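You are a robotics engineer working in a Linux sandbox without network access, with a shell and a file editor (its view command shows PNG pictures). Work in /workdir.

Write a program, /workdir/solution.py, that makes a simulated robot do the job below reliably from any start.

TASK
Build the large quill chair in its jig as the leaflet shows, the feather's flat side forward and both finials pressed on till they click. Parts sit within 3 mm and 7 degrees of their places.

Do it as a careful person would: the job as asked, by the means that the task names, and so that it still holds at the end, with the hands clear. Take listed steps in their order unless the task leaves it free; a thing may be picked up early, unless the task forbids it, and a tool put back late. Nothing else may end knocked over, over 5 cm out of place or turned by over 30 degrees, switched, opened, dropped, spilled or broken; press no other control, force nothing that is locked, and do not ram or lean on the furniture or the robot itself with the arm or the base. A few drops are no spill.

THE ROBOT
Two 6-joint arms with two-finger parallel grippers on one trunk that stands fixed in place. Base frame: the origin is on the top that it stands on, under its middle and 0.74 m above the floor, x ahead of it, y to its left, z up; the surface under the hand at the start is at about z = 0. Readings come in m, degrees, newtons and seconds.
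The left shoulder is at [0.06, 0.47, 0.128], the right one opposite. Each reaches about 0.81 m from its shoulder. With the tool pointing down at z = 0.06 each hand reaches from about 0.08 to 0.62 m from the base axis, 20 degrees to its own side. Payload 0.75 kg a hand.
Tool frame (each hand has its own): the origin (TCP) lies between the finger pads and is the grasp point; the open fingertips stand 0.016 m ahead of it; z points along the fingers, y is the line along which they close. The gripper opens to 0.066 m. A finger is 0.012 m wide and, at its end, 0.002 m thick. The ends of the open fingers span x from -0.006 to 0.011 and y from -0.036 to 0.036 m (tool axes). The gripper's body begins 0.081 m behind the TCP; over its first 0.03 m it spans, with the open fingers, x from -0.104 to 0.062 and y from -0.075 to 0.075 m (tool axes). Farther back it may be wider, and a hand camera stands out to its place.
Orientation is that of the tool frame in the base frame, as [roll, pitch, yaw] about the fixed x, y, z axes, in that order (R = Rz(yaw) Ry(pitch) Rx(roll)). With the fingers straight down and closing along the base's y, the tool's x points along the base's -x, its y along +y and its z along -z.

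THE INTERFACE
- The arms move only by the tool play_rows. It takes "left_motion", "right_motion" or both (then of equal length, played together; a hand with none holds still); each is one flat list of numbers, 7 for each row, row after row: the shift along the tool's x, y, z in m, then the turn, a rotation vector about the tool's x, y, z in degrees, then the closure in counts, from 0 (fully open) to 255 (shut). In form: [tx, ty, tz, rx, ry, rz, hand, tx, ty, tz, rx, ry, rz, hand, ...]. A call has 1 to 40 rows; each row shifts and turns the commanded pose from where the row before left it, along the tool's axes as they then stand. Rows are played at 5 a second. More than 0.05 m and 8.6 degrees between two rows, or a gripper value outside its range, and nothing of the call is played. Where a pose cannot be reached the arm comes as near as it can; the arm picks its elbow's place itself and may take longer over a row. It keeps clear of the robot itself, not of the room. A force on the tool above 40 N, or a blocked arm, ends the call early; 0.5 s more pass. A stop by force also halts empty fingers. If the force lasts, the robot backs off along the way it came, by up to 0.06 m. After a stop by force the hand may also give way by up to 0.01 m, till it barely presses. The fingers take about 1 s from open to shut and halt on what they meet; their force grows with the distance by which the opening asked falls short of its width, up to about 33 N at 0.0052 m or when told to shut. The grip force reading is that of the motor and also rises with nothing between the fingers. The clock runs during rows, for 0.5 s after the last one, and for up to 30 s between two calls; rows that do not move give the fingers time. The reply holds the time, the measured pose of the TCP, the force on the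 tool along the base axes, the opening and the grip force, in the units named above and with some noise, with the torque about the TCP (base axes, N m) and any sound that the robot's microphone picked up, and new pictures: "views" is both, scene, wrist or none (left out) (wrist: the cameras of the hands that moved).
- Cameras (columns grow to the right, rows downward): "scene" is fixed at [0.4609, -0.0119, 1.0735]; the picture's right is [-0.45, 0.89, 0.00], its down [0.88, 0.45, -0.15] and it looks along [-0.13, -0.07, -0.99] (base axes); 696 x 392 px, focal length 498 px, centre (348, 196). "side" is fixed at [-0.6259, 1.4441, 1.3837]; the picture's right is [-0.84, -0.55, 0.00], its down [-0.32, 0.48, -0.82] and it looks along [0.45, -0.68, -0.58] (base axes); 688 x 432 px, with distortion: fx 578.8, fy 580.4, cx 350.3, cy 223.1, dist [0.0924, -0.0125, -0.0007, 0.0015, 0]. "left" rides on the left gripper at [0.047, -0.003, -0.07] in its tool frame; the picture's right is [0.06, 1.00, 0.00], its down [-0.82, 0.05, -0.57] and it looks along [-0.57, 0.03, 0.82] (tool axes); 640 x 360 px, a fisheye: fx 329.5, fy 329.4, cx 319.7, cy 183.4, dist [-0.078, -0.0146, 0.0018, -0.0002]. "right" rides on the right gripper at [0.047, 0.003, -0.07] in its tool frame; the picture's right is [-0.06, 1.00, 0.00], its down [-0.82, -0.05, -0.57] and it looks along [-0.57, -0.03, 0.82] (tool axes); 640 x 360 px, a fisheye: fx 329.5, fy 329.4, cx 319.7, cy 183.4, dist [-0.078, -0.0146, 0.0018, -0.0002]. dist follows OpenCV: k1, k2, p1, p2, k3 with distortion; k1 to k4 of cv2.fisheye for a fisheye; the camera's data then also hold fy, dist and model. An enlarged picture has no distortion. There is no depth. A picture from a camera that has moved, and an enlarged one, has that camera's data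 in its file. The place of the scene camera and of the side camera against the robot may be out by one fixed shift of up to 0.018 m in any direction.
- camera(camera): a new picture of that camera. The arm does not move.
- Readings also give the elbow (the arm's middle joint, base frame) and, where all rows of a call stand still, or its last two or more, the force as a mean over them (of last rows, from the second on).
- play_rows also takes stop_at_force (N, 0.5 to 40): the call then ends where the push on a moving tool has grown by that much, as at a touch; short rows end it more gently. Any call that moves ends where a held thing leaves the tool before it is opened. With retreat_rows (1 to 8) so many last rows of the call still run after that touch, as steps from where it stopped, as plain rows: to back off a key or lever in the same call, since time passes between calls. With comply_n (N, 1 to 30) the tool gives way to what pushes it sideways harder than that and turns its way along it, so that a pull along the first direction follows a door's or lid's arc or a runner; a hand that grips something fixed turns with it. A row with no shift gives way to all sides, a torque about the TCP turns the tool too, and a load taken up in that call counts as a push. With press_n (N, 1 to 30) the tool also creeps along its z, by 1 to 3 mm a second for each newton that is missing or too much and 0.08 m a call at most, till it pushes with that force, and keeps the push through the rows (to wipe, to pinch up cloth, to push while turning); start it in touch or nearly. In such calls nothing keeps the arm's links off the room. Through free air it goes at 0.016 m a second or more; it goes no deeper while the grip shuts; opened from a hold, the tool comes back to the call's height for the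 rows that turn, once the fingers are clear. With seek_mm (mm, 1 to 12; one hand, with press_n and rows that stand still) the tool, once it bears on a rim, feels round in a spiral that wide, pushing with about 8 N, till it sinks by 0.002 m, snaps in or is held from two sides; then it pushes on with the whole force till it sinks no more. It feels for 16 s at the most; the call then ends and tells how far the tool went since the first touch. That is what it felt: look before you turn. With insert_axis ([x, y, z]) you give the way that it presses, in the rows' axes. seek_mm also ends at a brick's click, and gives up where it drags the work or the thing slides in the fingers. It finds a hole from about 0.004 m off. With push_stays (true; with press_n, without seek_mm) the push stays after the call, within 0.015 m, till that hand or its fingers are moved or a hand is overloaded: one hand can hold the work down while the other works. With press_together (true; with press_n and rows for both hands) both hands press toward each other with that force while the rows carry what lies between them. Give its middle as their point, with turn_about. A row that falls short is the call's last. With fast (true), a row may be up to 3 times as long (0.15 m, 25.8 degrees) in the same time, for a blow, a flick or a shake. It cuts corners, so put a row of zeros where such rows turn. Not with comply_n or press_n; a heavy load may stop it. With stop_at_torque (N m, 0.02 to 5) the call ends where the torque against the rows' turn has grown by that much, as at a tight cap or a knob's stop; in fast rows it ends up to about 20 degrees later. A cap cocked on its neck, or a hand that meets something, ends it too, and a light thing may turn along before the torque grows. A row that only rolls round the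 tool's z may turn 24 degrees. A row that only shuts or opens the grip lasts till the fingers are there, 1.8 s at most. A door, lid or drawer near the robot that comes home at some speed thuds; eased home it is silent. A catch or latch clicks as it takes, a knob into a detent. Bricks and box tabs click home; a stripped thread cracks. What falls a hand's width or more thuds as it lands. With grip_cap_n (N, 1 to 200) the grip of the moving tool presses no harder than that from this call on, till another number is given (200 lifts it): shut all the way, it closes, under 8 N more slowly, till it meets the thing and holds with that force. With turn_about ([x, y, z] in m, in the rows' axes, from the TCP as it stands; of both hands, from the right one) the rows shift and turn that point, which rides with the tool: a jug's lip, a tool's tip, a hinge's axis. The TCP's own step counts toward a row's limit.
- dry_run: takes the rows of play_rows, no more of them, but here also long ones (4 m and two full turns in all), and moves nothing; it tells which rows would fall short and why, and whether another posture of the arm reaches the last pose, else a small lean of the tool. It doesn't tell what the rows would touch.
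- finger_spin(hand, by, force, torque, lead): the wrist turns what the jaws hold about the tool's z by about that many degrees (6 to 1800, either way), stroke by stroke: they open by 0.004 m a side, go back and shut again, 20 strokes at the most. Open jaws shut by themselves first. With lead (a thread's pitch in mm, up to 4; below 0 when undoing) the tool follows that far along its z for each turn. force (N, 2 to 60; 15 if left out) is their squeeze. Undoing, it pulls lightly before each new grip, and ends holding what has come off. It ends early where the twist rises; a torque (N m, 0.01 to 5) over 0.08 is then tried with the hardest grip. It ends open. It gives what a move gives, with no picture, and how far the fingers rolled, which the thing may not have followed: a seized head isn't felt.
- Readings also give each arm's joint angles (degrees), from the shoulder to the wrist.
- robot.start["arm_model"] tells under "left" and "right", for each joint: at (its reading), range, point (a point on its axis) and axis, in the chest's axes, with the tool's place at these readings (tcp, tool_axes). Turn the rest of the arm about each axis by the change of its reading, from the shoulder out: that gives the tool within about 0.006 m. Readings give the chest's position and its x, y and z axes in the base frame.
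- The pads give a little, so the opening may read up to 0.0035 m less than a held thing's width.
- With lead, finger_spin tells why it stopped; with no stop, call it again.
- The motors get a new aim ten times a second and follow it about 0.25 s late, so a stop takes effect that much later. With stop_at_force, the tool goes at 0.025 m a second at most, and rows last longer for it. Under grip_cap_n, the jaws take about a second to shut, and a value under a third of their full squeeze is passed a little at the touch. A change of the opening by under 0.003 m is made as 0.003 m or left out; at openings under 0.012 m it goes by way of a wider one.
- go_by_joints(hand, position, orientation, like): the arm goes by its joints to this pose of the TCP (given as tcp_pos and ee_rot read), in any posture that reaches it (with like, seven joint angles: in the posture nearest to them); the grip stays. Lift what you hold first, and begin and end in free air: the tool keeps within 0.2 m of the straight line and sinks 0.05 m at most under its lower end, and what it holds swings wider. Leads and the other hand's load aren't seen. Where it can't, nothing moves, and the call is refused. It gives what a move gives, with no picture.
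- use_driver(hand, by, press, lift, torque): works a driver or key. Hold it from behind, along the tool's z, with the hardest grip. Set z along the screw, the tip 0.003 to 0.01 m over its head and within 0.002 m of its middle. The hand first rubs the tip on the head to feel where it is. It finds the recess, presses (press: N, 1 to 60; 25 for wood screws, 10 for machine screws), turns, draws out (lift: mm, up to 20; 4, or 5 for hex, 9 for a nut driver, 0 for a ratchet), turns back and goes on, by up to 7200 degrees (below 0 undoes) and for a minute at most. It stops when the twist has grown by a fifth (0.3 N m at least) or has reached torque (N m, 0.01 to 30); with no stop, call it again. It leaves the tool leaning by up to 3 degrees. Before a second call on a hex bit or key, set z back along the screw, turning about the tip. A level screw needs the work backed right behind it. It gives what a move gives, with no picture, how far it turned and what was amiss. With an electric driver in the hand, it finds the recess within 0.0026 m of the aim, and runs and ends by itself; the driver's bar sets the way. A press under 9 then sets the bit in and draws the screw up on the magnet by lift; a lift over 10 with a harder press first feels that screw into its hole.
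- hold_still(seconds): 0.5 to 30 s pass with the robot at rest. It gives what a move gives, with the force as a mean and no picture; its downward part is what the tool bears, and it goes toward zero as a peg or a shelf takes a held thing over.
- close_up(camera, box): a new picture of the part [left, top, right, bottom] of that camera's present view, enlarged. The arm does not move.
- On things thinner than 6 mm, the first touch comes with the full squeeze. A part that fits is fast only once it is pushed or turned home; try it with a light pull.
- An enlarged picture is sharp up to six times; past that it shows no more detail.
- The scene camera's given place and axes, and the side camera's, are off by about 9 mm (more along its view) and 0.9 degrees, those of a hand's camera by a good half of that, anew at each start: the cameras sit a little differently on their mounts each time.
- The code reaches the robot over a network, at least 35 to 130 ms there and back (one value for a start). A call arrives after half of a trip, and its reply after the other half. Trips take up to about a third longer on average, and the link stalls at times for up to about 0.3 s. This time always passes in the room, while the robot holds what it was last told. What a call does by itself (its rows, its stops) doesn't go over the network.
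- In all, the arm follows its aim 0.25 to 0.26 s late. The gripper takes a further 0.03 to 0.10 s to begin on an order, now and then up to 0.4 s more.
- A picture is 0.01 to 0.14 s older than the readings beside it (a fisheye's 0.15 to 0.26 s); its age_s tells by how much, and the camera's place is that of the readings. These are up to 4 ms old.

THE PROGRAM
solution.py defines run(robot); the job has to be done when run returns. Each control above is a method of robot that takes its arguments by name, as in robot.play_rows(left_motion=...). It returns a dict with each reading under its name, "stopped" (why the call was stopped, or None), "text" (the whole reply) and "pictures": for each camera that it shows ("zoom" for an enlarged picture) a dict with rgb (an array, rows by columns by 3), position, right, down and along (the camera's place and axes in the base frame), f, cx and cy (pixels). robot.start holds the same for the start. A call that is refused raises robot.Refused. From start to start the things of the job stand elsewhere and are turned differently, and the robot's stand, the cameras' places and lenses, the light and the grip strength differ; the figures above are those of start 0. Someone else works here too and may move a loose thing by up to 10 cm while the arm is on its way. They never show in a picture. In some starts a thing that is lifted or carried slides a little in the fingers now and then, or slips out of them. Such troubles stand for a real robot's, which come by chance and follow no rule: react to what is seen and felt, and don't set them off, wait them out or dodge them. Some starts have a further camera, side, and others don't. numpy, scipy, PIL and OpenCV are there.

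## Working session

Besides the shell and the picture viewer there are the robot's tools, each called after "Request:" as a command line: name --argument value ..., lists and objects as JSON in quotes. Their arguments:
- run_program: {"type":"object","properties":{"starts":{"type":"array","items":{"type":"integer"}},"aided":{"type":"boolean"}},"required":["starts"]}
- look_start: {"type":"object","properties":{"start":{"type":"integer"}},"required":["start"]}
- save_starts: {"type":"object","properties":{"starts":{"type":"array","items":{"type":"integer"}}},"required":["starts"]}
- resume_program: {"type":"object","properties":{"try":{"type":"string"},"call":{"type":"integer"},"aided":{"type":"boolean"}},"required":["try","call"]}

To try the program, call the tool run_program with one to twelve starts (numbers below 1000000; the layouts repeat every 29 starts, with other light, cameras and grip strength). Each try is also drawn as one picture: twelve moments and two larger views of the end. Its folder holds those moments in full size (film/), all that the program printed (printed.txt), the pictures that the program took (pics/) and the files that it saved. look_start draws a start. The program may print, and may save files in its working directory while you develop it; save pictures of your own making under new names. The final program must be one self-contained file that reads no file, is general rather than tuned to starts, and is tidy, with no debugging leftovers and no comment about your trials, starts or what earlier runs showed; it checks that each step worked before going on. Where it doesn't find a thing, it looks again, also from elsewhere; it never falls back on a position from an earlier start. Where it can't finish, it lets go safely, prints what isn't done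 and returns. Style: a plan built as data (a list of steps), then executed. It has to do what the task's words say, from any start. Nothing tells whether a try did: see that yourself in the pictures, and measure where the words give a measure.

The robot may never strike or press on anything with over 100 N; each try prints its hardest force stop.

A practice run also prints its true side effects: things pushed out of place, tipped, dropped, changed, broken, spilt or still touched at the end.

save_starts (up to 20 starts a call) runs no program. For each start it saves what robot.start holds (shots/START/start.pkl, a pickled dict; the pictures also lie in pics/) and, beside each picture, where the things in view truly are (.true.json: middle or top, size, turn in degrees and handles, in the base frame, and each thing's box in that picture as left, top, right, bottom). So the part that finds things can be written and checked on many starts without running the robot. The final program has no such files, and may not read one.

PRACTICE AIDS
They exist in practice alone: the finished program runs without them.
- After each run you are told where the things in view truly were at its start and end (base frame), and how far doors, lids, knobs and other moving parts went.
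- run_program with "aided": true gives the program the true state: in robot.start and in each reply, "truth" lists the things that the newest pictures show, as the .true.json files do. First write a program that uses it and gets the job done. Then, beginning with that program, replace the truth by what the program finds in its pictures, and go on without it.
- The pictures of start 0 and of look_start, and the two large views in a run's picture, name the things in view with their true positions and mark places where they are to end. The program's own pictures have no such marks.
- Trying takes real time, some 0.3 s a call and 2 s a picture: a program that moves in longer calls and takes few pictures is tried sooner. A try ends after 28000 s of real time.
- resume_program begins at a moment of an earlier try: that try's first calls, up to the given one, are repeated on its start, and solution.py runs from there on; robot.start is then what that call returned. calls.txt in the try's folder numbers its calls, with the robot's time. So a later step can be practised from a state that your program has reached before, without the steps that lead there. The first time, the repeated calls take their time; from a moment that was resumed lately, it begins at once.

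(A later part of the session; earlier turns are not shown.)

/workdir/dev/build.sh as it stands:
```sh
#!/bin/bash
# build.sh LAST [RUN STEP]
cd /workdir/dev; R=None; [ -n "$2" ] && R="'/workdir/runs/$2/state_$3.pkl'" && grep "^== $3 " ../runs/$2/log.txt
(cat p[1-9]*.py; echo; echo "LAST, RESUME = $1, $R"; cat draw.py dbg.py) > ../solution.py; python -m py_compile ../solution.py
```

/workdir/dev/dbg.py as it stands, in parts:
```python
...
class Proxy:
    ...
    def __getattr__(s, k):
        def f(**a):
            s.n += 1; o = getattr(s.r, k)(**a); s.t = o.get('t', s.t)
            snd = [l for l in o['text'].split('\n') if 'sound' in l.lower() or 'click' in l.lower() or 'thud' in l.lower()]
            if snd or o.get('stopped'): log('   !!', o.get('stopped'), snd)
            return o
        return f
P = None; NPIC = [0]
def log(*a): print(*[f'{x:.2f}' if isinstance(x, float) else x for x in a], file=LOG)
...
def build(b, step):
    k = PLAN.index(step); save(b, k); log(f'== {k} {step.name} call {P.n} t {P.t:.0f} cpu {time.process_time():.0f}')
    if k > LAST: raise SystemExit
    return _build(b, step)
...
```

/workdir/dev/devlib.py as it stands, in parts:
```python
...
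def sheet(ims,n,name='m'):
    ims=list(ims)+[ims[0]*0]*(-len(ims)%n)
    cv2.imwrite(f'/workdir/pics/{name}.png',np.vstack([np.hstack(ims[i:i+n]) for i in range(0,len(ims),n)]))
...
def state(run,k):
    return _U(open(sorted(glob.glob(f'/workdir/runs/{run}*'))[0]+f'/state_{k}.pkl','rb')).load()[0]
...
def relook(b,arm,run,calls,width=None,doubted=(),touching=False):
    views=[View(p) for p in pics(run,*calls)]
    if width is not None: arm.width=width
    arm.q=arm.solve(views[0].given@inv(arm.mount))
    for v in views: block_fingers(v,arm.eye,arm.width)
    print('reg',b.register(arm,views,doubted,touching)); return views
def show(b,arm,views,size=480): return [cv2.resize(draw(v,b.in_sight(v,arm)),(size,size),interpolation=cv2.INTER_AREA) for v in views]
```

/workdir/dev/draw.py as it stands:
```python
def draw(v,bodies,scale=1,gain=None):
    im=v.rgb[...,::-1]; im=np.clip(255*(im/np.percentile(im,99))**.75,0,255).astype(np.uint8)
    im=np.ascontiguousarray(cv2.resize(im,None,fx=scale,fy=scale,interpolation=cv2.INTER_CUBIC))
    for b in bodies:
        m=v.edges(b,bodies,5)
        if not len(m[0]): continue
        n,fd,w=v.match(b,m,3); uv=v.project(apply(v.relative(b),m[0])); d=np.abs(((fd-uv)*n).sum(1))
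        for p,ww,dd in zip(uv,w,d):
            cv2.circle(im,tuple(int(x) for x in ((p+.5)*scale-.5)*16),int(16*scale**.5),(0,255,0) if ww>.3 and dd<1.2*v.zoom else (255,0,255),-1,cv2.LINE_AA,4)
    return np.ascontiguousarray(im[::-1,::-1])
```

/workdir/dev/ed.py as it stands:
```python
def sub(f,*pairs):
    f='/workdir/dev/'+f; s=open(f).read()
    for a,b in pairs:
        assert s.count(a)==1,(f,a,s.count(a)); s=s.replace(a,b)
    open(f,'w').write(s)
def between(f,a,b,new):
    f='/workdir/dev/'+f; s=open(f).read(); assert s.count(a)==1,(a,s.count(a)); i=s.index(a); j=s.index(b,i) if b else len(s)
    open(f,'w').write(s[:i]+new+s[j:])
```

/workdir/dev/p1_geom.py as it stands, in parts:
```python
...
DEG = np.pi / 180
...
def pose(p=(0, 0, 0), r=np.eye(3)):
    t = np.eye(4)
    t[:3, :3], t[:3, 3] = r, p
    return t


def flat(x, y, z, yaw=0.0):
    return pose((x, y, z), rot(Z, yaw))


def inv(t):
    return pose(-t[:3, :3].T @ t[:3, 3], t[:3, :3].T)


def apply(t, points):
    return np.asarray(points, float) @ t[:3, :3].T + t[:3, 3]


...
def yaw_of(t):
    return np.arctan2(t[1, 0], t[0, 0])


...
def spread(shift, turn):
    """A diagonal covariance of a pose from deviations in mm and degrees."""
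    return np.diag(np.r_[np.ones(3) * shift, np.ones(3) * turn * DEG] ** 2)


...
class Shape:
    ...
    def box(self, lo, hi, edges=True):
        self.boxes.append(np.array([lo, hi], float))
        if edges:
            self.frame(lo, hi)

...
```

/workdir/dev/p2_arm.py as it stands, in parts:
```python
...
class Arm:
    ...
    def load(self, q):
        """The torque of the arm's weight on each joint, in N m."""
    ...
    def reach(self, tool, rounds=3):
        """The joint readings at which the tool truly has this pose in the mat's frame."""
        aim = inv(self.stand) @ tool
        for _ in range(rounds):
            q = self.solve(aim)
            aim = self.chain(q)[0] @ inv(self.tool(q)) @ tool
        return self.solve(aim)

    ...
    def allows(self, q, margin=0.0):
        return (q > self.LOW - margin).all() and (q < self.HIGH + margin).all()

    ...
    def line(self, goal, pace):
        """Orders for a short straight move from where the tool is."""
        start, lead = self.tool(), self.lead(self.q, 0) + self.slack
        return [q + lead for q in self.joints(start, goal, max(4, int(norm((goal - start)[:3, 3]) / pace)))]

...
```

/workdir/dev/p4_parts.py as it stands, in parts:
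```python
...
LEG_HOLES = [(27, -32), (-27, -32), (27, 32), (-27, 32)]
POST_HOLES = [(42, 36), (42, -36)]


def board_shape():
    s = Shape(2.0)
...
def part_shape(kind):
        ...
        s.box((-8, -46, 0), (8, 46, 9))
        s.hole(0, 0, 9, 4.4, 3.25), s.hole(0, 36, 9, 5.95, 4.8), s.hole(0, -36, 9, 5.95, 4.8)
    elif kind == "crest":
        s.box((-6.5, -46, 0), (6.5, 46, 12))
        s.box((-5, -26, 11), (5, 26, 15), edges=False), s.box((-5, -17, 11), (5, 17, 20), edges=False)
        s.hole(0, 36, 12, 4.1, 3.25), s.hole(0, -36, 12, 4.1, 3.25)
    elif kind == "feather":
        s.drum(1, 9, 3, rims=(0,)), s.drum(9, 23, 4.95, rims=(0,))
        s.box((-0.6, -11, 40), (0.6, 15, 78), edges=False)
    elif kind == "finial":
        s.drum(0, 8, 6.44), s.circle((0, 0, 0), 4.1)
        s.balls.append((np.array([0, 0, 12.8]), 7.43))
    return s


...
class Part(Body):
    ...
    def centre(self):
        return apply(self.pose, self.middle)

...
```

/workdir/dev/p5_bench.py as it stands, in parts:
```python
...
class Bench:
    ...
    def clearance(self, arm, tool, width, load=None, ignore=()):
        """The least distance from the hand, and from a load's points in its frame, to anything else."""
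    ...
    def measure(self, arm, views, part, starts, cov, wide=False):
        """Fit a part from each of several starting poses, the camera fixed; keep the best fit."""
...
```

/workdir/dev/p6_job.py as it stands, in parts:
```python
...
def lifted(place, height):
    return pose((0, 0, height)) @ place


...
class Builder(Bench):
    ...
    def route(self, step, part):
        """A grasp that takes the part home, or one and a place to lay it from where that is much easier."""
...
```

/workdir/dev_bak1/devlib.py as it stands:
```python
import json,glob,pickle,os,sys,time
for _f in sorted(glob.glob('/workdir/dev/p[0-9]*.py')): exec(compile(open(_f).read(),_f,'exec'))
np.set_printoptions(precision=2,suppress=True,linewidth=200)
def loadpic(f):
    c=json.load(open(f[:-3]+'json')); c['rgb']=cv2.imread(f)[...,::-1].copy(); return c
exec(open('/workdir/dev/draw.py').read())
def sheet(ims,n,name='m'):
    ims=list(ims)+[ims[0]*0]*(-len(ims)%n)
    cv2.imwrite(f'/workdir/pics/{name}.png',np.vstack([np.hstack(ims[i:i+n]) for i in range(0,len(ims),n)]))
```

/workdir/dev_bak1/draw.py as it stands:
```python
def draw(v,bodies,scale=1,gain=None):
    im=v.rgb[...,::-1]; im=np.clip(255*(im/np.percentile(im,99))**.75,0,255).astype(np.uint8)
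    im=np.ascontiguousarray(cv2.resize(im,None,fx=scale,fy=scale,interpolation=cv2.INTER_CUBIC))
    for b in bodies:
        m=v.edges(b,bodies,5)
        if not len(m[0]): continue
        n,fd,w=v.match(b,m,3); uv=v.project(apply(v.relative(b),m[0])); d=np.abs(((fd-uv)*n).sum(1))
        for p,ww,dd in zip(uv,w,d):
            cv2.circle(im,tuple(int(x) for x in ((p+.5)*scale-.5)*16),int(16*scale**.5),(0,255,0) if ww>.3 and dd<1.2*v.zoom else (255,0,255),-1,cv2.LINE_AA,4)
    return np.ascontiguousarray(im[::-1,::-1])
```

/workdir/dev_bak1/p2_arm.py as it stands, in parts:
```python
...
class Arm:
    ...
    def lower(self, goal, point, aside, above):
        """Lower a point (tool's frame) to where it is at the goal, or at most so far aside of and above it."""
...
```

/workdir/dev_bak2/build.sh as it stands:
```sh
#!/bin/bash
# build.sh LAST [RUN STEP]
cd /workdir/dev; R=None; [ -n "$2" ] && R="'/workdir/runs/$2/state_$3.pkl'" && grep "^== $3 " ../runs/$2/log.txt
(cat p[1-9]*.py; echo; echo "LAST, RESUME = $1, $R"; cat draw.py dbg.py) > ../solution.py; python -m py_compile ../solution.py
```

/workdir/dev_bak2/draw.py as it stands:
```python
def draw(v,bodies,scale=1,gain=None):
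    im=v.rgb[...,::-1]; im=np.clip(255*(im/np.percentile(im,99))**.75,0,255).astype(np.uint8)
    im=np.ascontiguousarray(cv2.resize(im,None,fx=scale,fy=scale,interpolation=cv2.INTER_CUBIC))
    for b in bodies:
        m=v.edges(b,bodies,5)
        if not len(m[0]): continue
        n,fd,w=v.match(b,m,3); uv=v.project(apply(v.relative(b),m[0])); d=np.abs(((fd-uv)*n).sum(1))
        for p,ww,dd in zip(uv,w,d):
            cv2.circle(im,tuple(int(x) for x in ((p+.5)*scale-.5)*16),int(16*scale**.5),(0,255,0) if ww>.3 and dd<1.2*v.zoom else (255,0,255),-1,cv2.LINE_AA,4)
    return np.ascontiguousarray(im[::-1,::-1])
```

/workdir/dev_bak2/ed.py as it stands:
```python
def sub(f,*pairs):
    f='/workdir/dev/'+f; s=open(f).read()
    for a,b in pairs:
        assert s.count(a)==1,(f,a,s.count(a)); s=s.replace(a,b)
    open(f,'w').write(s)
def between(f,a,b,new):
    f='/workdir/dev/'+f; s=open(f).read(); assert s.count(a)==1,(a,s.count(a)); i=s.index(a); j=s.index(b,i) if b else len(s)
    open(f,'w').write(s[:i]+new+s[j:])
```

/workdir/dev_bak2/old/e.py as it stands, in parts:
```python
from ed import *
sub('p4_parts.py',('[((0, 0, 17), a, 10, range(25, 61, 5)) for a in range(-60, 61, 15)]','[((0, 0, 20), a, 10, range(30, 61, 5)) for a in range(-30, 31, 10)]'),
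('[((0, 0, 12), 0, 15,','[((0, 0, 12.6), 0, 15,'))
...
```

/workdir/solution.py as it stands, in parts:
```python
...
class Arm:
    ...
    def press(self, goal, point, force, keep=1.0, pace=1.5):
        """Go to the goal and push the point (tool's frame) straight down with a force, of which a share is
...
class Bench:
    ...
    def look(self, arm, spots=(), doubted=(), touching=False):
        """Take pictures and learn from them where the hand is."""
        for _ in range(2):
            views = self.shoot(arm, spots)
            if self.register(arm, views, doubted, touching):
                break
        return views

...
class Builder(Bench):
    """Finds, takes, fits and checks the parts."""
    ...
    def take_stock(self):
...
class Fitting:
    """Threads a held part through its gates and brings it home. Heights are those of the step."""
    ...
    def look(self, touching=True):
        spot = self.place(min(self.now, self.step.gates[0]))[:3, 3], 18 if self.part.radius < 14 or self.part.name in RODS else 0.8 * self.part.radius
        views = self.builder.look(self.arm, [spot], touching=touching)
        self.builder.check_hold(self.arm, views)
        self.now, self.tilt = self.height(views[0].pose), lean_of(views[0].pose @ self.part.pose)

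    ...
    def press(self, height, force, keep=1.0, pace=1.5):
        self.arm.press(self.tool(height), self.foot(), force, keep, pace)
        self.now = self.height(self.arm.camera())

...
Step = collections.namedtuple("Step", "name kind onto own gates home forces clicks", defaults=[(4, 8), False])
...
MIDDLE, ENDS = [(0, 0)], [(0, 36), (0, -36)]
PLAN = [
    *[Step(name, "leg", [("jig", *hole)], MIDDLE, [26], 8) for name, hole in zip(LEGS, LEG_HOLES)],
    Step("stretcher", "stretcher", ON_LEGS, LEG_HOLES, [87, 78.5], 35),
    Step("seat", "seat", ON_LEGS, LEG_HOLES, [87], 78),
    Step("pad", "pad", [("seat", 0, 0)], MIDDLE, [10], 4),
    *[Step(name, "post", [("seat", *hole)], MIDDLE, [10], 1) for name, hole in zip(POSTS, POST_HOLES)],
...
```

```bash
cd /workdir; python - <<'E'
import pickle
s=pickle.load(open('shots/1/start.pkl','rb'))
print(s.keys()); print(s['text'][:2500])
E
cat shots/1/pics/000_scene.true.json | head -c 2500
```

```text
dict_keys(['stopped', 'text', 't', 'left_tcp_pos', 'left_ee_rot', 'left_wrist_force', 'left_moment', 'left_width', 'left_grip_force', 'left_joint angles', 'left_elbow', 'right_tcp_pos', 'right_ee_rot', 'right_wrist_force', 'right_moment', 'right_width', 'right_grip_force', 'right_joint angles', 'right_elbow', 'chest position', 'chest axes', 'pictures', 'arm_model'])
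t: 0.0
left_tcp_pos: [0.2865, 0.0269, 0.2268]
left_ee_rot: [179.1, -0.4, 179.7]
left_wrist_force: [-0.6, -0.8, 0.3]
left_moment: [-0.01, 0.01, 0.0]
left_width: 0.066
left_grip_force: 0.0
left_joint angles: [62.9, 32.5, 0.0, 42.6, 0.0, 105.9, 62.5]
left_elbow: [0.156, 0.2822, 0.349]
right_tcp_pos: [0.3328, -0.3331, 0.2809]
right_ee_rot: [-179.6, -0.7, 180.0]
right_wrist_force: [-0.3, 0.3, -0.2]
right_moment: [0.03, -0.05, 0.01]
right_width: 0.066
right_grip_force: 0.1
right_joint angles: [26.7, -9.0, 0.0, 90.0, 0.0, 99.9, 26.6]
right_elbow: [0.0701, -0.465, 0.4338]
chest position: [0.0, 0.0, 0.1281]
chest axes: [[1.0, 0.0, 0.0], [0.0, 1.0, 0.0], [0.0, 0.0, 1.0]]
{"time_s": 0.0, "things": [{"name": "swan quill leg", "centre": [0.455, 0.17, 0.054], "size": [0.014, 0.014, 0.087], "yaw": -90.0, "tilt": 0, "foot_top_z": [0.01, 0.097], "box": [350, 345, 357, 353]}, {"name": "swan quill leg", "centre": [0.455, 0.122, 0.054], "size": [0.014, 0.014, 0.087], "yaw": -90.0, "tilt": 0, "foot_top_z": [0.01, 0.097], "box": [342, 322, 348, 330]}, {"name": "swan quill leg", "centre": [0.455, 0.074, 0.054], "size": [0.014, 0.014, 0.087], "yaw": -90.0, "tilt": 0, "foot_top_z": [0.01, 0.097], "box": [334, 300, 340, 307]}, {"name": "swan quill leg", "centre": [0.455, 0.026, 0.054], "size": [0.014, 0.014, 0.087], "yaw": -90.0, "tilt": 0, "foot_top_z": [0.01, 0.097], "box": [326, 278, 332, 285]}, {"name": "quill stretcher frame", "centre": [0.35, 0.035, 0.023], "size": [0.082, 0.072, 0.009], "yaw": -90.0, "tilt": 0, "foot_top_z": [0.018, 0.027], "box": [363, 263, 397, 291]}, {"name": "maple seat frame", "centre": [0.28, 0.208, 0.021], "size": [0.096, 0.092, 0.01], "yaw": -110.0, "tilt": 7, "foot_top_z": [0.01, 0.032], "box": [414, 310, 460, 359]}, {"name": "long quill post", "centre": [0.465, -0.286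, 0.08], "size": [0.014, 0.014, 0.133], "yaw": -90.0, "tilt": 0, "foot_top_z": [0.013, 0.146], "box": [267, 136, 281, 158]}, {"name": "long quill post", "centre": [0.465, -0.398, 0.08], "size": [0.014, 0.014, 0.133], "yaw": -90.0, "tilt": 0, "foot_top_z": [0.013, 0.146], "box": [250, 88, 266, 115]}, {"name": "maple back rail", "centre": [0.38, -0.3, 0.023], "size": [0.092, 0.016, 0.009], "yaw": -90.0, "tilt": 0, "foot_top_z": [0.018, 0.027], "box": [301, 118, 321, 156]}, {"name": "feather splat", "centre": [0.465, -0.339, 0.055], "size": [0.029, 0.01, 0.083], "yaw": -90.0, "tilt": 0, "foot_top_z": [0.013, 0.096], "box": [264, 120, 273, 136]}, {"name": "arched crest rail", "centre": [0.508, -0.279, 0.02], "size": [0.092, 0.013, 0.021], "yaw": 96.0, "tilt": 0, "foot_top_z": [0.01, 0.031], "box": [251, 146, 273, 184]}, {"name": "drop-in seat pad", "centre": [0.313, -0.437, 0.019], "size": [0.052, 0.052, 0.018], "yaw": -131.0, "tilt": 0, "foot_top_z": [0.01, 0.028], "box": [304, 76, 326, 90]}, {"name": "brass finial", "centre": [0.373, -0.528, 0.017], "size": [0.015, 0.015, 0.02], "yaw": 74.0, "tilt": 86, "foot_top_z": [0.009, 0.026], "box": [279, 50, 285, 59]}, {"name": "brass finial", "centre": [0.43, -0.447, 0.017], "size": [0.015, 0.015, 0.02], "yaw": -21.0, "tilt": 86, "foot_top_z": [0.008, 0.027], "box": [266, 87, 274, 96]}, {"name": "weigh
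```

```bash
cd /workdir/dev; cp -r /workdir/dev /workdir/dev_bak3; python - <<'E'
from ed import *
sub('dbg.py',("""snd = [l for l in o['text'].split('\\n') if 'sound' in l.lower() or 'click' in l.lower() or 'thud' in l.lower()]""",
"""snd = [l for l in o['text'].split('\\n') if l.strip() and not l.startswith(('t:', 'left_', 'right_', 'chest')) and k not in ('close_up', 'camera')]
            snd += [(x, o[x]) for x in o if not x.startswith(('left_', 'right_', 'chest')) and x not in ('t', 'text', 'stopped', 'pictures')]
            snd = [x for x in snd if str(x) not in KNOWN or 'click' in str(x) or 'thud' in str(x)]; KNOWN.update(map(str, snd))"""),
("P = None; NPIC = [0]","P = None; NPIC = [0]; KNOWN = set()"))
E
./build.sh 99; cat >> ../solution.py <<'E'

def _run(robot):
    b = Builder(robot); b.take_stock()
    b.done['p1'], b.done['p2'] = b.parts[4], b.parts[5]
    def slides_home(s):
        for force in (7, 9, 11, 13, 15, 17):
            s.press(max(s.bottom, s.now - 2), force, 1.2 / force, 2.5)
            s.look()
            log('   force', force, 'now', s.now, s.arm.heard)
            if 'click' in s.arm.heard: break
        return True
    Fitting.slides_home = slides_home
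    PLAN[:] = [Step('f' + n, 'finial', [(n, 0, 0)], MIDDLE, [133], 125, (9,), True) for n in ('p1', 'p2')]
    for step in PLAN: b.build(step)
E
python -m py_compile ../solution.py
```

```text
(no output)
```

Request:
run_program --starts '[30]'

```text
start 30: the program ran to its end; ended at 282 s after 125 calls; force stops 0; side effects: none; picture: runs/039_start30/film.png
truly, at the start (base frame, m): swan quill leg middle [0.455, 0.17, 0.054], turned -90.0 degrees; swan quill leg middle [0.455, 0.122, 0.054], turned -90.0 degrees; swan quill leg middle [0.455, 0.074, 0.054], turned -90.0 degrees; swan quill leg middle [0.455, 0.026, 0.054], turned -90.0 degrees; quill stretcher frame middle [0.35, 0.035, 0.023], turned -90.0 degrees; maple seat frame middle [0.279, 0.208, 0.021], turned -110.0 degrees; long quill post middle [0.465, -0.286, 0.08], turned -90.0 degrees; long quill post middle [0.465, -0.398, 0.08], turned -90.0 degrees; maple back rail middle [0.38, -0.3, 0.023], turned -90.0 degrees; feather splat middle [0.465, -0.339, 0.055], turned -90.0 degrees; arched crest rail middle [0.508, -0.279, 0.02], turned 96.0 degrees; drop-in seat pad middle [0.313, -0.437, 0.019], turned -131.0 degrees; brass finial middle [0.373, -0.527, 0.017], turned 74.0 degrees; brass finial middle [0.431, -0.446, 0.017], turned -21.0 degrees; teal t-shirt middle [0.303, 0.395, 0.034], its own corners (two of the hem, then the upper outer ends) [[0.372, 0.395, 0.002], [0.316, 0.395, 0.001], [0.275, 0.489, 0.001], [0.362, 0.313, 0.005]], the middle of its top edge [0.212, 0.4, 0.002], 21% lying open; weighted chair jig middle [0.325, -0.13, 0.023], turned -90.0 degrees
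truly, at the end (base frame, m): swan quill leg middle [0.455, 0.17, 0.054], turned -90.0 degrees; swan quill leg middle [0.455, 0.122, 0.054], turned -90.0 degrees; swan quill leg middle [0.455, 0.074, 0.054], turned -90.0 degrees; swan quill leg middle [0.455, 0.026, 0.054], turned -90.0 degrees; quill stretcher frame middle [0.35, 0.035, 0.023], turned -90.0 degrees; maple seat frame middle [0.279, 0.208, 0.021], turned -110.0 degrees; long quill post middle [0.465, -0.286, 0.08], turned -91.0 degrees; long quill post middle [0.465, -0.397, 0.08], turned -91.0 degrees; maple back rail middle [0.38, -0.3, 0.023], turned -90.0 degrees; feather splat middle [0.465, -0.339, 0.055], turned -90.0 degrees; arched crest rail middle [0.508, -0.279, 0.02], turned 96.0 degrees; drop-in seat pad middle [0.313, -0.437, 0.019], turned -131.0 degrees; brass finial middle [0.465, -0.286, 0.149], turned -132.0 degrees; brass finial middle [0.465, -0.397, 0.149], turned -167.0 degrees; teal t-shirt middle [0.303, 0.395, 0.034], its own corners (two of the hem, then the upper outer ends) [[0.372, 0.395, 0.002], [0.316, 0.395, 0.001], [0.275, 0.489, 0.001], [0.362, 0.313, 0.005]], the middle of its top edge [0.212, 0.4, 0.002], 21% lying open; yellow duster middle [0.384, -0.645, 0.016], its own corners [[0.398, -0.672, 0.001], [0.309, -0.639, 0.001], [0.392, -0.696, 0.021], [0.52, -0.68, 0.001]], 28% lying open
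```

```bash
cd /workdir/runs/039_start30; cut -c1-220 log.txt | grep -v "^  look"
```

```text
   !! None [('taken', '')]
   !! None ["left joints allow a turn about the tool's z of: [240.0, -100.0]", ("left joints allow a turn about the tool's z of", [240.0, -100.0])]
   !! None [('1.27 times; it has an f, cx and cy of its own', '')]
   !! None ["left joints allow a turn about the tool's z of: [190.0, -150.0]", ("left joints allow a turn about the tool's z of", [190.0, -150.0])]
   !! None ["right joints allow a turn about the tool's z of: [100.0, -240.0]", ("right joints allow a turn about the tool's z of", [100.0, -240.0])]
   !! None ["right joints allow a turn about the tool's z of: [150.0, -190.0]", ("right joints allow a turn about the tool's z of", [150.0, -190.0])]
   !! None ["right joints allow a turn about the tool's z of: [170.0, -170.0]", ("right joints allow a turn about the tool's z of", [170.0, -170.0])]
   !! None ["left joints allow a turn about the tool's z of: [170.0, -170.0]", ("left joints allow a turn about the tool's z of", [170.0, -170.0])]
   !! None ["left joints allow a turn about the tool's z of: [150.0, -190.0]", ("left joints allow a turn about the tool's z of", [150.0, -190.0])]
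   !! None ["left joints allow a turn about the tool's z of: [200.0, -150.0]", ("left joints allow a turn about the tool's z of", [200.0, -150.0])]
   !! None ["left joints allow a turn about the tool's z of: [120.0, -220.0]", ("left joints allow a turn about the tool's z of", [120.0, -220.0])]
   !! None ["left joints allow a turn about the tool's z of: [240.0, -110.0]", ("left joints allow a turn about the tool's z of", [240.0, -110.0])]
   !! None ["right joints allow a turn about the tool's z of: [150.0, -200.0]", ("right joints allow a turn about the tool's z of", [150.0, -200.0])]
   !! None ["right joints allow a turn about the tool's z of: [190.0, -150.0]", ("right joints allow a turn about the tool's z of", [190.0, -150.0])]
   !! None ["right joints allow a turn about the tool's z of: [240.0, -100.0]", ("right joints allow a turn about the tool's z of", [240.0, -100.0])]
== 0 fp1 call 37 t 75 cpu 40
   !! None ["right joints allow a turn about the tool's z of: [180.0, -170.0]", ("right joints allow a turn about the tool's z of", [180.0, -170.0])]
   !! None [('4.87 times; it has an f, cx and cy of its own', '')]
   meas inspect finial 0.89/186 d [ 0.  0. -0.  0. -0.  0.] at [  17.6 -388.7   16.4] ax [-25.6 -50.8] yaw -125.5 v1
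 choose right [-3.4  0.  15.5] head -117 lean -33 q [-32.  10. 126.  41.  56.  57.] -> head 45 lean 50 q [ 13.  -4. 122.  58.  29. -77.] short 0.00 cost 5.36 opening 28 0s
    grip 28 width 28.00
   !! None ["right joints allow a turn about the tool's z of: [120.0, -220.0]", ("right joints allow a turn about the tool's z of", [120.0, -220.0])]
   !! None [('5.57 times; it has an f, cx and cy of its own', '')]
   meas grab finial 0.88/214 d [-0.4 -0.2 -0.1 -1.  -0.1 -0. ] at [  17.5 -388.5   16.8] ax [-24.7 -51.3] yaw -125.3 v2
    creep  [ -9.8 -16.8  12.8] -> [ 0.9 -1.   1. ] turn [-0.3 -0.3  0.1] Fz -2
    creep  [ 0.9 -1.  16.5] -> [ 0.2 -0.2  1. ] turn [-0.1 -0.1  0.1] Fz -0
    grip 0 width 13.20
   !! None [('6.02 times; it has an f, cx and cy of its own', '')]
   meas grab finial 0.88/155 d [ 0.1 -0.6  0.1 -2.4  0.  -0. ] at [  17.7 -388.8   16.6] ax [-22.6 -52.2] yaw -125.1 v3
   !! None ["right joints allow a turn about the tool's z of: [120.0, -230.0]", ("right joints allow a turn about the tool's z of", [120.0, -230.0])]
    creep  [-0.8 -0.3  8.8] -> [0.9 0.1 3.6] turn [ 0.1 -0.7 -0. ] Fz 3
   !! None [('4.19 times; it has an f, cx and cy of its own', '')]
   meas check_hold finial 0.94/115 d [ 0.2 -0.1 -0.1 -0.4 -0.2  0. ] at [ 106.1 -155.5  164.8] ax [-1.2  0.1] yaw 45.1 v4
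   !! None ["right joints allow a turn about the tool's z of: [250.0, -100.0]", ("right joints allow a turn about the tool's z of", [250.0, -100.0])]
    creep  [ 1.4  0.2 13.4] -> [ 0.3 -0.2 -0.4] turn [ 0.1  0.3 -0.1] Fz -1
    press (5,) [ 0.3 -0.2  6.1] -> [-2.1 -1.9 -5.2] turn [-1.   0.5  0.5] Fz 1
   !! None ["right joints allow a turn about the tool's z of: [250.0, -90.0]", ("right joints allow a turn about the tool's z of", [250.0, -90.0])]
    press (7,) [-2.1 -1.9  1.3] -> [-0.1 -0.4  1.3] turn [-0.1 -0.1 -0.1] Fz 2
   !! None [('4.38 times; it has an f, cx and cy of its own', '')]
   meas check_hold finial 0.91/131 d [ 0.3 -0.  -0.1 -0.2 -0.3 -0. ] at [ 104.9 -156.3  139.8] ax [-0.1  0. ] yaw 44.8 v5
   force 7 now 126.66 
    press (9,) [ 0.1 -0.4  1.2] -> [-0.4 -0.   1.2] turn [-0.1 -0.   0. ] Fz 1
   !! None [('4.37 times; it has an f, cx and cy of its own', '')]
   meas check_hold finial 0.93/130 d [ 0.4 -0.  -0.1 -0.3 -0.6 -0. ] at [ 104.6 -156.2  139.7] ax [-0.2  0. ] yaw 44.9 v6
   force 9 now 126.53 
   !! None ['heard: snap', ('heard', 'snap')]
    press (11,) [-0.3  0.   1.2] -> [-0.3 -0.7 -0.1] turn [-0.3 -0.2  0.3] Fz 2
   !! None [('4.42 times; it has an f, cx and cy of its own', '')]
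   meas check_hold finial 0.92/131 d [ 1.   0.1 -0.   0.  -3.  -0.1] at [ 104.7 -156.3  138.5] ax [-1.7 -1.6] yaw 45.2 v7
   force 11 now 125.33 
    press (13,) [ 0.1 -0.2 -0.1] -> [ 0.1 -2.4 -0.2] turn [-0.5 -0.2  0.2] Fz -2
   !! None [('4.54 times; it has an f, cx and cy of its own', '')]
   meas check_hold finial 0.89/138 d [ 1.6  0.3  0.2  0.9 -5.8 -0.2] at [ 104.7 -157.6  138.6] ax [-1.5 -1.9] yaw 45.0 v8
   force 13 now 125.36 
   !! None ["right joints allow a turn about the tool's z of: [240.0, -110.0]", ("right joints allow a turn about the tool's z of", [240.0, -110.0])]
    press (15,) [ 0.5 -1.8  0. ] -> [ 0.3 -2.9 -0.5] turn [-0.5 -0.1  0.1] Fz 2
   !! None [('4.57 times; it has an f, cx and cy of its own', '')]
   meas check_hold finial 0.86/138 d [ 2.7  0.4  0.4  1.4 -9.1 -0.3] at [ 105.2 -157.9  138.4] ax [-2.3 -2.2] yaw 44.9 v9
   force 15 now 125.14 
   !! None ["right joints allow a turn about the tool's z of: [230.0, -110.0]", ("right joints allow a turn about the tool's z of", [230.0, -110.0])]
    press (17,) [ 1.1 -2.1 -0.5] -> [ 0.4 -3.3 -0.5] turn [-0.5 -0.1  0.1] Fz -1
   !! None [('4.68 times; it has an f, cx and cy of its own', '')]
   meas check_hold finial 0.90/143 d [-0.5  0.3  1.   1.  -4.4 -0. ] at [ 104.2 -159.   139.1] ax [-2.6 -3.2] yaw 45.2 v10
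   force 17 now 125.82 
    grip 22.20 width 22.10
   !! None ["right joints allow a turn about the tool's z of: [230.0, -120.0]", ("right joints allow a turn about the tool's z of", [230.0, -120.0])]
    creep  [ 15.8  16.3 -26.7] -> [-1.4 -0.7 -1.6] turn [-0.2  0.4  0. ] Fz -2
   !! None [('5.76 times; it has an f, cx and cy of its own', '')]
   meas sits finial 0.93/220 d [-0.  -0.3  0.2  0.3 -1.3 -0. ] at [ 104.7 -156.   138.5] ax [-0.7 -1.1] yaw 45.0 v11
  sits True
== 1 fp2 call 80 t 190 cpu 47
    grip 66 width 65.80
   meas inspect finial 0.89/191 d [ 0.  0. -0. -0.  0. -0.] at [  77.2 -309.4   16.3] ax [-38.9 -41.7] yaw -127.5 v12
 choose right [-3.4  0.  15.5] head -133 lean -34 q [-13.   8. 131.  56.  36.  74.] -> head 30 lean 50 q [ -2. -10. 128.  59.  29. -78.] short 0.00 cost 6.10 opening 28 1s
    grip 28 width 28.00
   !! None ["right joints allow a turn about the tool's z of: [100.0, -250.0]", ("right joints allow a turn about the tool's z of", [100.0, -250.0])]
   !! None [('5.53 times; it has an f, cx and cy of its own', '')]
   meas grab finial 0.87/213 d [-0.6 -0.1 -0.3 -1.  -0.2 -0. ] at [  77.4 -309.1   16.9] ax [-38.1 -42.4] yaw -127.6 v13
    creep  [-14.  -15.8  12.3] -> [-1.  -0.  -0.1] turn [-0.1  0.2 -0.1] Fz -3
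    creep  [-1.  -0.  15.4] -> [ 1.5 -0.8  1.4] turn [-0.1 -0.4 -0.1] Fz -1
    creep  [ 1.5 -0.8  1.4] -> [ 0.5 -0.2  0.9] turn [ 0.1  0.  -0.1] Fz -2
    grip 0 width 12.90
   !! None [('6.03 times; it has an f, cx and cy of its own', '')]
   meas grab finial 0.90/149 d [ 0.2 -0.4  0.1 -1.  -0.5 -0. ] at [  78.  -309.8   16.7] ax [-37.5 -42.9] yaw -128.3 v14
   !! None ["right joints allow a turn about the tool's z of: [90.0, -250.0]", ("right joints allow a turn about the tool's z of", [90.0, -250.0])]
    creep  [ 0.1  0.4 10.5] -> [0.7 0.7 3.2] turn [-0.  -0.5  0.4] Fz -0
   meas check_hold finial 0.94/109 d [ 0.2 -0.  -0.  -0.1 -0.6 -0. ] at [ 106.1 -267.   164.3] ax [-1.  -0.1] yaw 30.3 v15
    creep  [ 1.2  0.7 12.9] -> [-0.1 -1.  -0.4] turn [-0.1  0.1 -0.1] Fz -1
    press (5,) [-0.1 -1.   6.1] -> [-2.4 -1.2 -5.3] turn [-1.   0.6  0.4] Fz 2
    press (7,) [-2.4 -1.2  1.2] -> [ 0.4 -0.7  1.2] turn [-0.1 -0.4 -0.1] Fz 3
   !! None [('4.36 times; it has an f, cx and cy of its own', '')]
   meas check_hold finial 0.90/131 d [ 0.2 -0.  -0.  -0.  -0.6 -0. ] at [ 104.9 -268.4  139.8] ax [-0.3 -0. ] yaw 29.7 v16
   force 7 now 126.56 
    press (9,) [ 0.4 -0.7  1.2] -> [-0.6 -1.1  1. ] turn [ 0.1 -0.  -0.6] Fz 0
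   !! None [('4.45 times; it has an f, cx and cy of its own', '')]
   meas check_hold finial 0.93/131 d [ 0.2 -0.  -0.   0.1 -0.8 -0. ] at [ 104.2 -268.8  139.9] ax [-0.1 -0.3] yaw 29.4 v17
   force 9 now 126.59 
    press (11,) [-0.5 -1.1  1. ] -> [-1.  -1.5 -0.3] turn [-0.1 -0.1  0.1] Fz 2
   !! None [('4.46 times; it has an f, cx and cy of its own', '')]
   meas check_hold finial 0.92/129 d [ 0.8  0.1  0.1  0.3 -3.  -0. ] at [ 104.3 -268.9  138.6] ax [-1.8 -1.2] yaw 30.0 v18
   force 11 now 125.34 
    press (13,) [-0.5 -1.2 -0.2] -> [-0.9 -2.  -0.2] turn [-0.6 -0.1  0.1] Fz 1
   !! None [('4.51 times; it has an f, cx and cy of its own', '')]
   meas check_hold finial 0.87/129 d [ 1.4  0.3  0.2  0.6 -4.8 -0. ] at [ 104.3 -269.4  138.5] ax [-1.6 -0.6] yaw 30.1 v19
   force 13 now 125.14 
    press (15,) [-0.4 -1.6 -0.2] -> [-1.  -2.1 -0.5] turn [-0.5 -0.1  0.1] Fz 3
   meas check_hold finial 0.89/131 d [ 1.9  0.3  0.5  0.7 -7.4 -0.1] at [ 104.2 -269.8  138.5] ax [-2.4 -1.1] yaw 30.1 v20
   force 15 now 125.18 
    press (17,) [-0.5 -1.9 -0.2] -> [-1.3 -3.5 -0.2] turn [-0.7 -0.1  0. ] Fz 0
   !! None [('4.65 times; it has an f, cx and cy of its own', '')]
   meas check_hold finial 0.88/135 d [  2.5   0.4   0.9   1.1 -10.3  -0.1] at [ 103.7 -270.6  138.5] ax [-2.5 -1.2] yaw 30.0 v21
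   force 17 now 125.18 
    grip 21.90 width 21.80
    creep  [ 20.2  11.6 -26.1] -> [-1.  -0.2  0.9] turn [ 0.1 -0.2  0.1] Fz 2
   !! None [('5.66 times; it has an f, cx and cy of its own', '')]
   meas sits finial 0.93/219 d [-0.1 -0.3  0.4  0.2 -1.6  0. ] at [ 104.6 -267.9  138.7] ax [-1.2 -1. ] yaw 30.0 v22
  sits True
end call 125 t 282.30 cpu 55.05
```

```bash
cd /workdir/runs/038_start37; sed -n '/^== 11/,$p' log.txt | cut -c1-200 | head -20; cd ../038_start53; grep -n "^==\|choose\|trouble\|Trouble" log.txt | tail -8 | cut -c1-200; cd /workdir/dev; cat > t7.py <<'E'
exec(open('devlib.py').read())
b=state('038_start53',1)
for p in b.parts:
    if p.name=='finial': print(p.centre(), p.pose[:3,2])
b=state('038_start37',11)
step=PLAN[11]; part=next(p for p in b.parts if p.name=='crest')
print(part.centre(), yaw_of(part.pose)/DEG)
g,pl=b.route(step,part); print(g.arm.hand, g.cost, pl[:3,3], yaw_of(pl)/DEG)
arm=g.arm
a=lifted(part.pose@g.hold,30); c=lifted(pl,20)@g.hold
load=apply(inv(g.hold),part.hull); part.rides=True
print(arm.reach(a)/DEG, arm.reach(c)/DEG, b.clearance(arm,a,13,load), b.clearance(arm,c,13,load))
for up in (10,20,30,50,80,110,150,190): print(up, b.clearance(arm,lifted(a,up),13,load), arm.allows(arm.reach(lifted(a,up))), b.clearance(arm,lifted(c,up),13,load))
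E
python t7.py
```

```text
== 11 crest call 369 t 717 cpu 134
    grip 66 width 66.00
  look#373 r ok  885/1035 d [-0.   0.1 -0.2] 
   meas inspect crest 0.89/287 d [-0.  0.  0.  0.  0.  0.] at [ 94.3 -69.4   9.1] ax [-0.7 -0.1] yaw 138.0 v70
 RELAY
 choose right [ -0.  -33.2  11.4] head 48 lean 11 q [46. 51. 48. -0. 71.  0.] -> head 90 lean 10 q [ 57.  12. 115.   7.  44. -36.] short 0.00 cost 16.94 opening 26 2s
    grip 26 width 26.00
  look#377 r ok  333/363 d [ 0.1  0.4 -0.2] 
   meas grab crest 0.87/306 d [-0.3  0.2  0.7  1.   0.2  0.1] at [ 94.4 -69.7   9.8] ax [-0.1  0.7] yaw 138.1 v71
    creep  [-4.7 -7.2 19.9] -> [ 0.1 -0.   1.2] turn [ 0.1 -0.3  0. ] Fz 4
    creep  [ 0.1 -0.  16.7] -> [-0.2  0.   0.5] turn [-0.1  0.  -0.1] Fz -3
    grip 0 width 12.40
  look#383 r ok T 203/222 d [-0.1 -0.1 -0.1] 
   meas grab crest 0.77/302 d [-0.2 -1.4  0.7 -0.5 -0.   0.1] at [ 95.1 -68.5  10.6] ax [-0.4  0.3] yaw 138.0 v72
Traceback (most recent call last):
  File "solution.py", line 1855, in run
    else: _run(P)
          ~~~~^^^
  File "solution.py", line 1756, in run
    builder.build(step)
279:== 10 feather call 341 t 669 cpu 103
280: choose right [ 0.  0. 20.] head -0 lean 55 q [ 54.  22. 118. -90.  42. 128.] -> head 0 lean 55 q [ 77.  36.  68. -57.  72.  94.] short 0.00 cost 9.75 opening 23 0s
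302:== 11 crest call 366 t 717 cpu 107
306: choose right [-0.  -2.2 10.9] head -68 lean -30 q [39. 40. 74. 33. 60. 92.] -> head -90 lean -30 q [ 55.  27.  58.  18.  71. 143.] short 0.00 cost 7.07 opening 26 1s
329:== 12 first finial call 396 t 772 cpu 114
333: choose right [-3.4  0.  15.5] head 32 lean -35 q [40. 36. 83.  6. 96.  7.] -> head 75 lean 50 q [ 58.  19.  75.  20.  39. -27.] short 0.00 cost 4.08 opening 28 0s
390:    raise Trouble(f"the {self.hand} arm does not reach")
391:<run_path>.Trouble: the right arm does not reach
[  -8.68 -257.88   17.38] [0.88 0.46 0.09]
[ 205.62 -248.16    7.02] [ 0.44 -0.9   0.09]
[ 94.19 -69.89  19.86] 138.05873946014827
right 16.86678301341354 [-102.5 -180.    10. ] 180.0
[46.97 53.19 37.59 -0.43 79.54  2.14] [ 57.05  11.24 111.98   8.02  48.95 -34.27] 9.459562002259936 19.0
10 10.614308135346867 True 29.0
20 10.636734643183342 True 39.0
30 10.659214717046606 True 49.0
50 10.704335049851306 False 75.30753335337945
80 13.175325173826124 False 109.0
110 21.86670608341521 False 139.0
150 75.7777518633533 False 179.0
190 72.2034352925949 False 209.35187138513663
```

```bash
cd /workdir/dev; python - <<'E'
from ed import *
sub('p4_parts.py',("""        s.box((-0.6, -11, 40), (0.6, 15, 78), edges=False)
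""","""        s.box((-0.6, -11.7, 33), (0.6, 17.8, 82.5), edges=False)
        for x, a, b in ((x, a, b) for x in (0.4, -0.4) for a, b in zip(VANE, VANE[1:])):
            s.line((x, *a), (x, *b))
"""),("""POST_HOLES = [(42, 36), (42, -36)]
""","""POST_HOLES = [(42, 36), (42, -36)]
VANE = [(3, 33), (10, 36), (14.5, 39.5), (17, 46), (17.8, 55), (17.7, 61), (16.3, 70), (12.5, 76), (9, 79), (0, 82.5),
        (-4, 81), (-8.5, 74.5), (-10.3, 69), (-11.6, 56), (-11.7, 49), (-10.8, 43), (-9, 38.5), (-5, 35)]
"""))
E
grep -n "feather" ../runs/038_start30/log.txt | cut -c1-170; grep -n "feather" ../runs/038_start61/log.txt | cut -c1-170; sed -n '/^== 10/,/^== 12/p' ../runs/038_start30/log.txt | grep "look#\|choose"| cut -c1-170; cat t5.py t6.py
```

```text
291:== 10 feather call 358 t 713 cpu 133
295:   meas grab feather 0.95/67 d [-0.  -0.  -0.   0.  -0.2 -0. ] at [ 104.9 -212.    13.2] ax [-0.2  0. ] yaw 0.0 v66
300:   meas grab feather 0.86/31 d [ 0.2  0.   0.5  0.  -0.   0. ] at [ 105.1 -212.    13.7] ax [-0.3 -0.1] yaw -0.1 v67
303:   meas check_hold feather 0.84/114 d [ 0.2 -0.  -0.   0.  -0.1  0. ] at [  6.7   1.2 151.7] ax [ 0.  -0.6] yaw -0.0 v68
308:   meas check_hold feather 0.85/48 d [0.  0.  0.1 0.1 0.1 0. ] at [  4.7   0.1 125.7] ax [0.3 0.1] yaw 0.0 v69
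312:   meas sits feather 0.94/67 d [ 0.  -0.   0.   0.3  0.1  0. ] at [  6.6   0.2 125.1] ax [ 0.1 -0.3] yaw -0.1 v70
291:== 10 feather call 353 t 686 cpu 119
295:   meas grab feather 0.93/66 d [ 0.1 -0.1 -0.  -0.1 -0.   0. ] at [ 105.  -212.    13.1] ax [-0.1  0. ] yaw -0.0 v65
300:   meas grab feather 0.75/44 d [ 0.1 -0.1  0.3  0.  -0.1  0. ] at [ 105.3 -211.5   13.5] ax [-0.2 -0.5] yaw -0.1 v66
303:   meas check_hold feather 0.85/125 d [-0.3  0.1  0.1  0.2  1.3 -0. ] at [  7.2   0.2 149.7] ax [ 1.6 -0.6] yaw 0.2 v67
308:   meas check_hold feather 0.87/56 d [-0.2  0.1  0.3  0.   0.9 -0. ] at [  6.1  -0.9 125.1] ax [-1.  -0.4] yaw 0.0 v68
312:   meas sits feather 0.95/67 d [ 0.1  0.2  0.2 -0.4  0.2  0. ] at [  7.4  -0.  124.8] ax [0.2 0.4] yaw 0.0 v69
 choose right [ 0.  0. 20.] head -10 lean 55 q [  33.   13.  134. -110.   36.  142.] -> head -10 lean 55 q [ 69.  13. 104. -62.  65. 108.] short 0.00 cost 11.45 opening 2
  look#362 r ok  655/708 d [-0.3  0.2 -0.1] 
  look#368 r ok T 387/427 d [0.6 0.2 0. ] 
  look#373 r ok  648/819 d [-0.1  0.3  0.4] 
  look#378 r ok T 864/1148 d [-1.6 -0.   0.7] post:0.3 pad:0.3 
  look#383 r ok  1004/1244 d [ 0.3 -0.   0.2] pad:0.4 
  look#387 r ok  501/552 d [-0.5 -0.1  0.2] 
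 choose right [ 0.   0.8 11.4] head -84 lean 10 q [ 27.  35.  77. -10.  71. 114.] -> head 89 lean 10 q [ 45.  15.  71.   7.  87. -45.] short 0.00 cost 3.27 opening 26 0s
  look#391 r ok  471/487 d [ 0.5 -0.2 -0.4] 
  look#397 r ok T 195/252 d [ 0.3 -0.6 -0.1] 
  look#402 r ok  1134/1234 d [-0.5 -0.4  0. ] 
  look#406 r ok T 1095/1248 d [-2.5 -0.6 -0.1] 
  look#409 r ok T 1142/1322 d [-2.7 -0.6 -0.1] post:0.5 
  look#414 r ok  1524/1745 d [-1.4 -0.7 -0.4] post:0.3 
from t4 import *
sheet(raw('038_start61',[356,357,362,363,367,368,372,373,377,378,396,408]),4)
exec(open('devlib.py').read())
out=[]
for run,calls in (('038_start61',(356,357)),('038_start37',(347,348))):
    b=state(run,10); arm=b.arms[1]; f=[p for p in b.parts if p.name=='feather'][0]
    v=relook(b,arm,run,calls,24,[f])[1]; b.measure(arm,[v],f,[f.pose],f.cov+spread(.5,1)); print(f.pose[:3,3])
    y,z=np.meshgrid(np.arange(20,-20,-.1),np.arange(88,-2,-.1))
    uv=v.project(apply(inv(v.pose)@f.pose,np.c_[0*y.ravel(),y.ravel(),z.ravel()])).reshape(*y.shape,2)
    im=sample(v.rgb,uv)[...,::-1]; im=np.ascontiguousarray(np.clip(255*(im/np.percentile(im,99))**.7,0,255).astype(np.uint8))
    for k in range(0,90,5):
        cv2.line(im,(0,880-10*k),(400,880-10*k),(255,0,0),1) if k%10==0 else None; cv2.putText(im,str(k),(0,880-10*k),0,.4,(0,0,255),1)
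    for k in range(-15,16,5): cv2.line(im,(200-10*k,0),(200-10*k,900),(255,0,0),1); cv2.putText(im,str(k),(200-10*k,10),0,.4,(0,0,255),1)
    out.append(im)
sheet(out,2)
```

```bash
cd /workdir/dev; grep -h "look#" ../runs/038_start61/log.txt | sed -n '/#35[7-9]/,$p' | head -18 | cut -c1-60; grep -h "choose" ../runs/038_start61/log.txt | tail -3 | cut -c1-150;  cat > t7.py <<'E'
exec(open('devlib.py').read())
out=[]
for run,k,calls,w in (('038_start30',12,(432,),13),('038_start30',12,(401,),13),('038_start30',11,(382,383),19),('038_start30',10,(361,362),23),('038_start61',12,(427,),13)):
    b=state(run,k); arm=b.arms[1]; f=[p for p in b.parts if p.name=='feather'][0]; f.shape=part_shape('feather')
    try: V=relook(b,arm,run,calls,w,[f])
    except KeyError: print('no pic',calls); continue
    p0=f.pose
    for y in (-10,0,10):
        s=b.measure(arm,V,f,[p0@flat(0,0,0,y*DEG)],spread((.3,.3,1),(1.5,1.5,10)),wide=True)
        print(run,calls,y,f'{s:.2f}',f.seen,f.pose[:3,3],f.pose[:2,2]/DEG,round(yaw_of(f.pose)/DEG,1),'sd',round(f.cov[5,5]**.5/DEG,1))
    out+=show(b,arm,V[-1:])
sheet(out,3)
E
python t7.py
```

```text
  look#357 r ok  552/580 d [-0.3 -0.4 -0.4] 
  look#363 r ok T 215/235 d [ 0.5 -0.   0.4] 
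  look#368 r ok  467/607 d [-0.1 -0.3 -0.2] 
  look#373 r ok T 718/1083 d [-2.3 -1.1  1.3] post:0.4 post:
  look#378 r ok  993/1225 d [ 0.6 -0.3  0.2] 
  look#382 r ok  1420/1658 d [ 0.3 -0.   0. ] 
  look#386 r ok  1113/1389 d [0.5 0.2 0.2] 
  look#392 r ok T 449/557 d [0.4 0.2 0.2] 
  look#397 r ok  875/924 d [ 0.8 -0.   0. ] 
  look#401 r ok T 852/884 d [ 0.3 -0.2  0.1] 
  look#404 r ok T 950/993 d [-0.3 -0.3  0.3] 
  look#409 r ok  1226/1369 d [ 0.6 -0.4  0.1] 
  look#413 r ok  652/674 d [0.3 0.1 0.2] 
  look#417 r ok  288/314 d [0.4 0.4 0.1] 
  look#423 r ok T 96/101 d [ 0.3 -0.4  0.3] 
  look#428 r ok  833/891 d [0.9 0.1 0.1] 
  look#433 r ok T 552/771 d [ 0.1  0.3 -0.2] crest:0.3 
  look#436 r ok T 539/754 d [ 1.1  0.  -3. ] crest:0.3 
 choose right [ 0.  0. 20.] head -10 lean 55 q [ 43.  17. 128. -95.  42. 135.] -> head -10 lean 55 q [ 72.  24.  89. -59.  72. 105.] short 0.00 cost 1
 choose right [0. 0. 7.] head 90 lean 20 q [ 32.   4. 128.  26.  39. -76.] -> head -269 lean 20 q [ 48.  18.  69.  13.  79. -43.] short 0.00 cost 1.41
 choose right [-3.4  0.  15.5] head -256 lean -35 q [ 44.  16. 119. -32.  69. -41.] -> head 75 lean 50 q [ 47.   5.  94.  34.  39. -46.] short 0.00 co
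reg True
038_start30 (432,) -10 0.64 38 [  6.55   0.19 124.94] [-0.59 -0.11] -6.3 sd 0.6
038_start30 (432,) 0 0.65 38 [  6.57   0.17 124.91] [-0.69 -0.19] -6.0 sd 0.6
038_start30 (432,) 10 0.36 34 [  6.63   0.16 125.32] [ 1.05 -0.67] 2.3 sd 1.0
reg True
038_start30 (401,) -10 0.00 0 [  6.59   0.17 125.15] [ 0.11 -0.31] -10.1 sd 10.0
038_start30 (401,) 0 0.00 0 [  6.59   0.17 125.15] [ 0.11 -0.31] -0.1 sd 10.0
038_start30 (401,) 10 0.00 0 [  6.59   0.17 125.15] [ 0.11 -0.31] 9.9 sd 10.0
reg True
038_start30 (382, 383) -10 0.75 209 [  6.53   0.06 125.23] [-0.2  -0.01] -5.1 sd 3.3
038_start30 (382, 383) 0 0.74 201 [  6.55   0.08 125.22] [-0.23 -0.15] -1.4 sd 2.7
038_start30 (382, 383) 10 0.74 197 [  6.57   0.09 125.22] [-0.27 -0.21] -0.1 sd 2.4
reg True
038_start30 (361, 362) -10 0.71 231 [ 104.97 -212.06   13.09] [ 0.13 -0.08] 1.0 sd 1.4
038_start30 (361, 362) 0 0.70 231 [ 104.96 -212.06   13.1 ] [ 0.06 -0.06] 1.5 sd 1.4
038_start30 (361, 362) 10 0.70 231 [ 104.97 -212.05   13.1 ] [ 0.02 -0.07] 1.8 sd 1.4
reg True
038_start61 (427,) -10 0.00 0 [  7.38  -0.02 124.75] [0.2  0.38] -10.0 sd 10.0
038_start61 (427,) 0 0.00 0 [  7.38  -0.02 124.75] [0.2  0.38] 0.0 sd 10.0
038_start61 (427,) 10 0.00 0 [  7.38  -0.02 124.75] [0.2  0.38] 10.0 sd 10.0
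```

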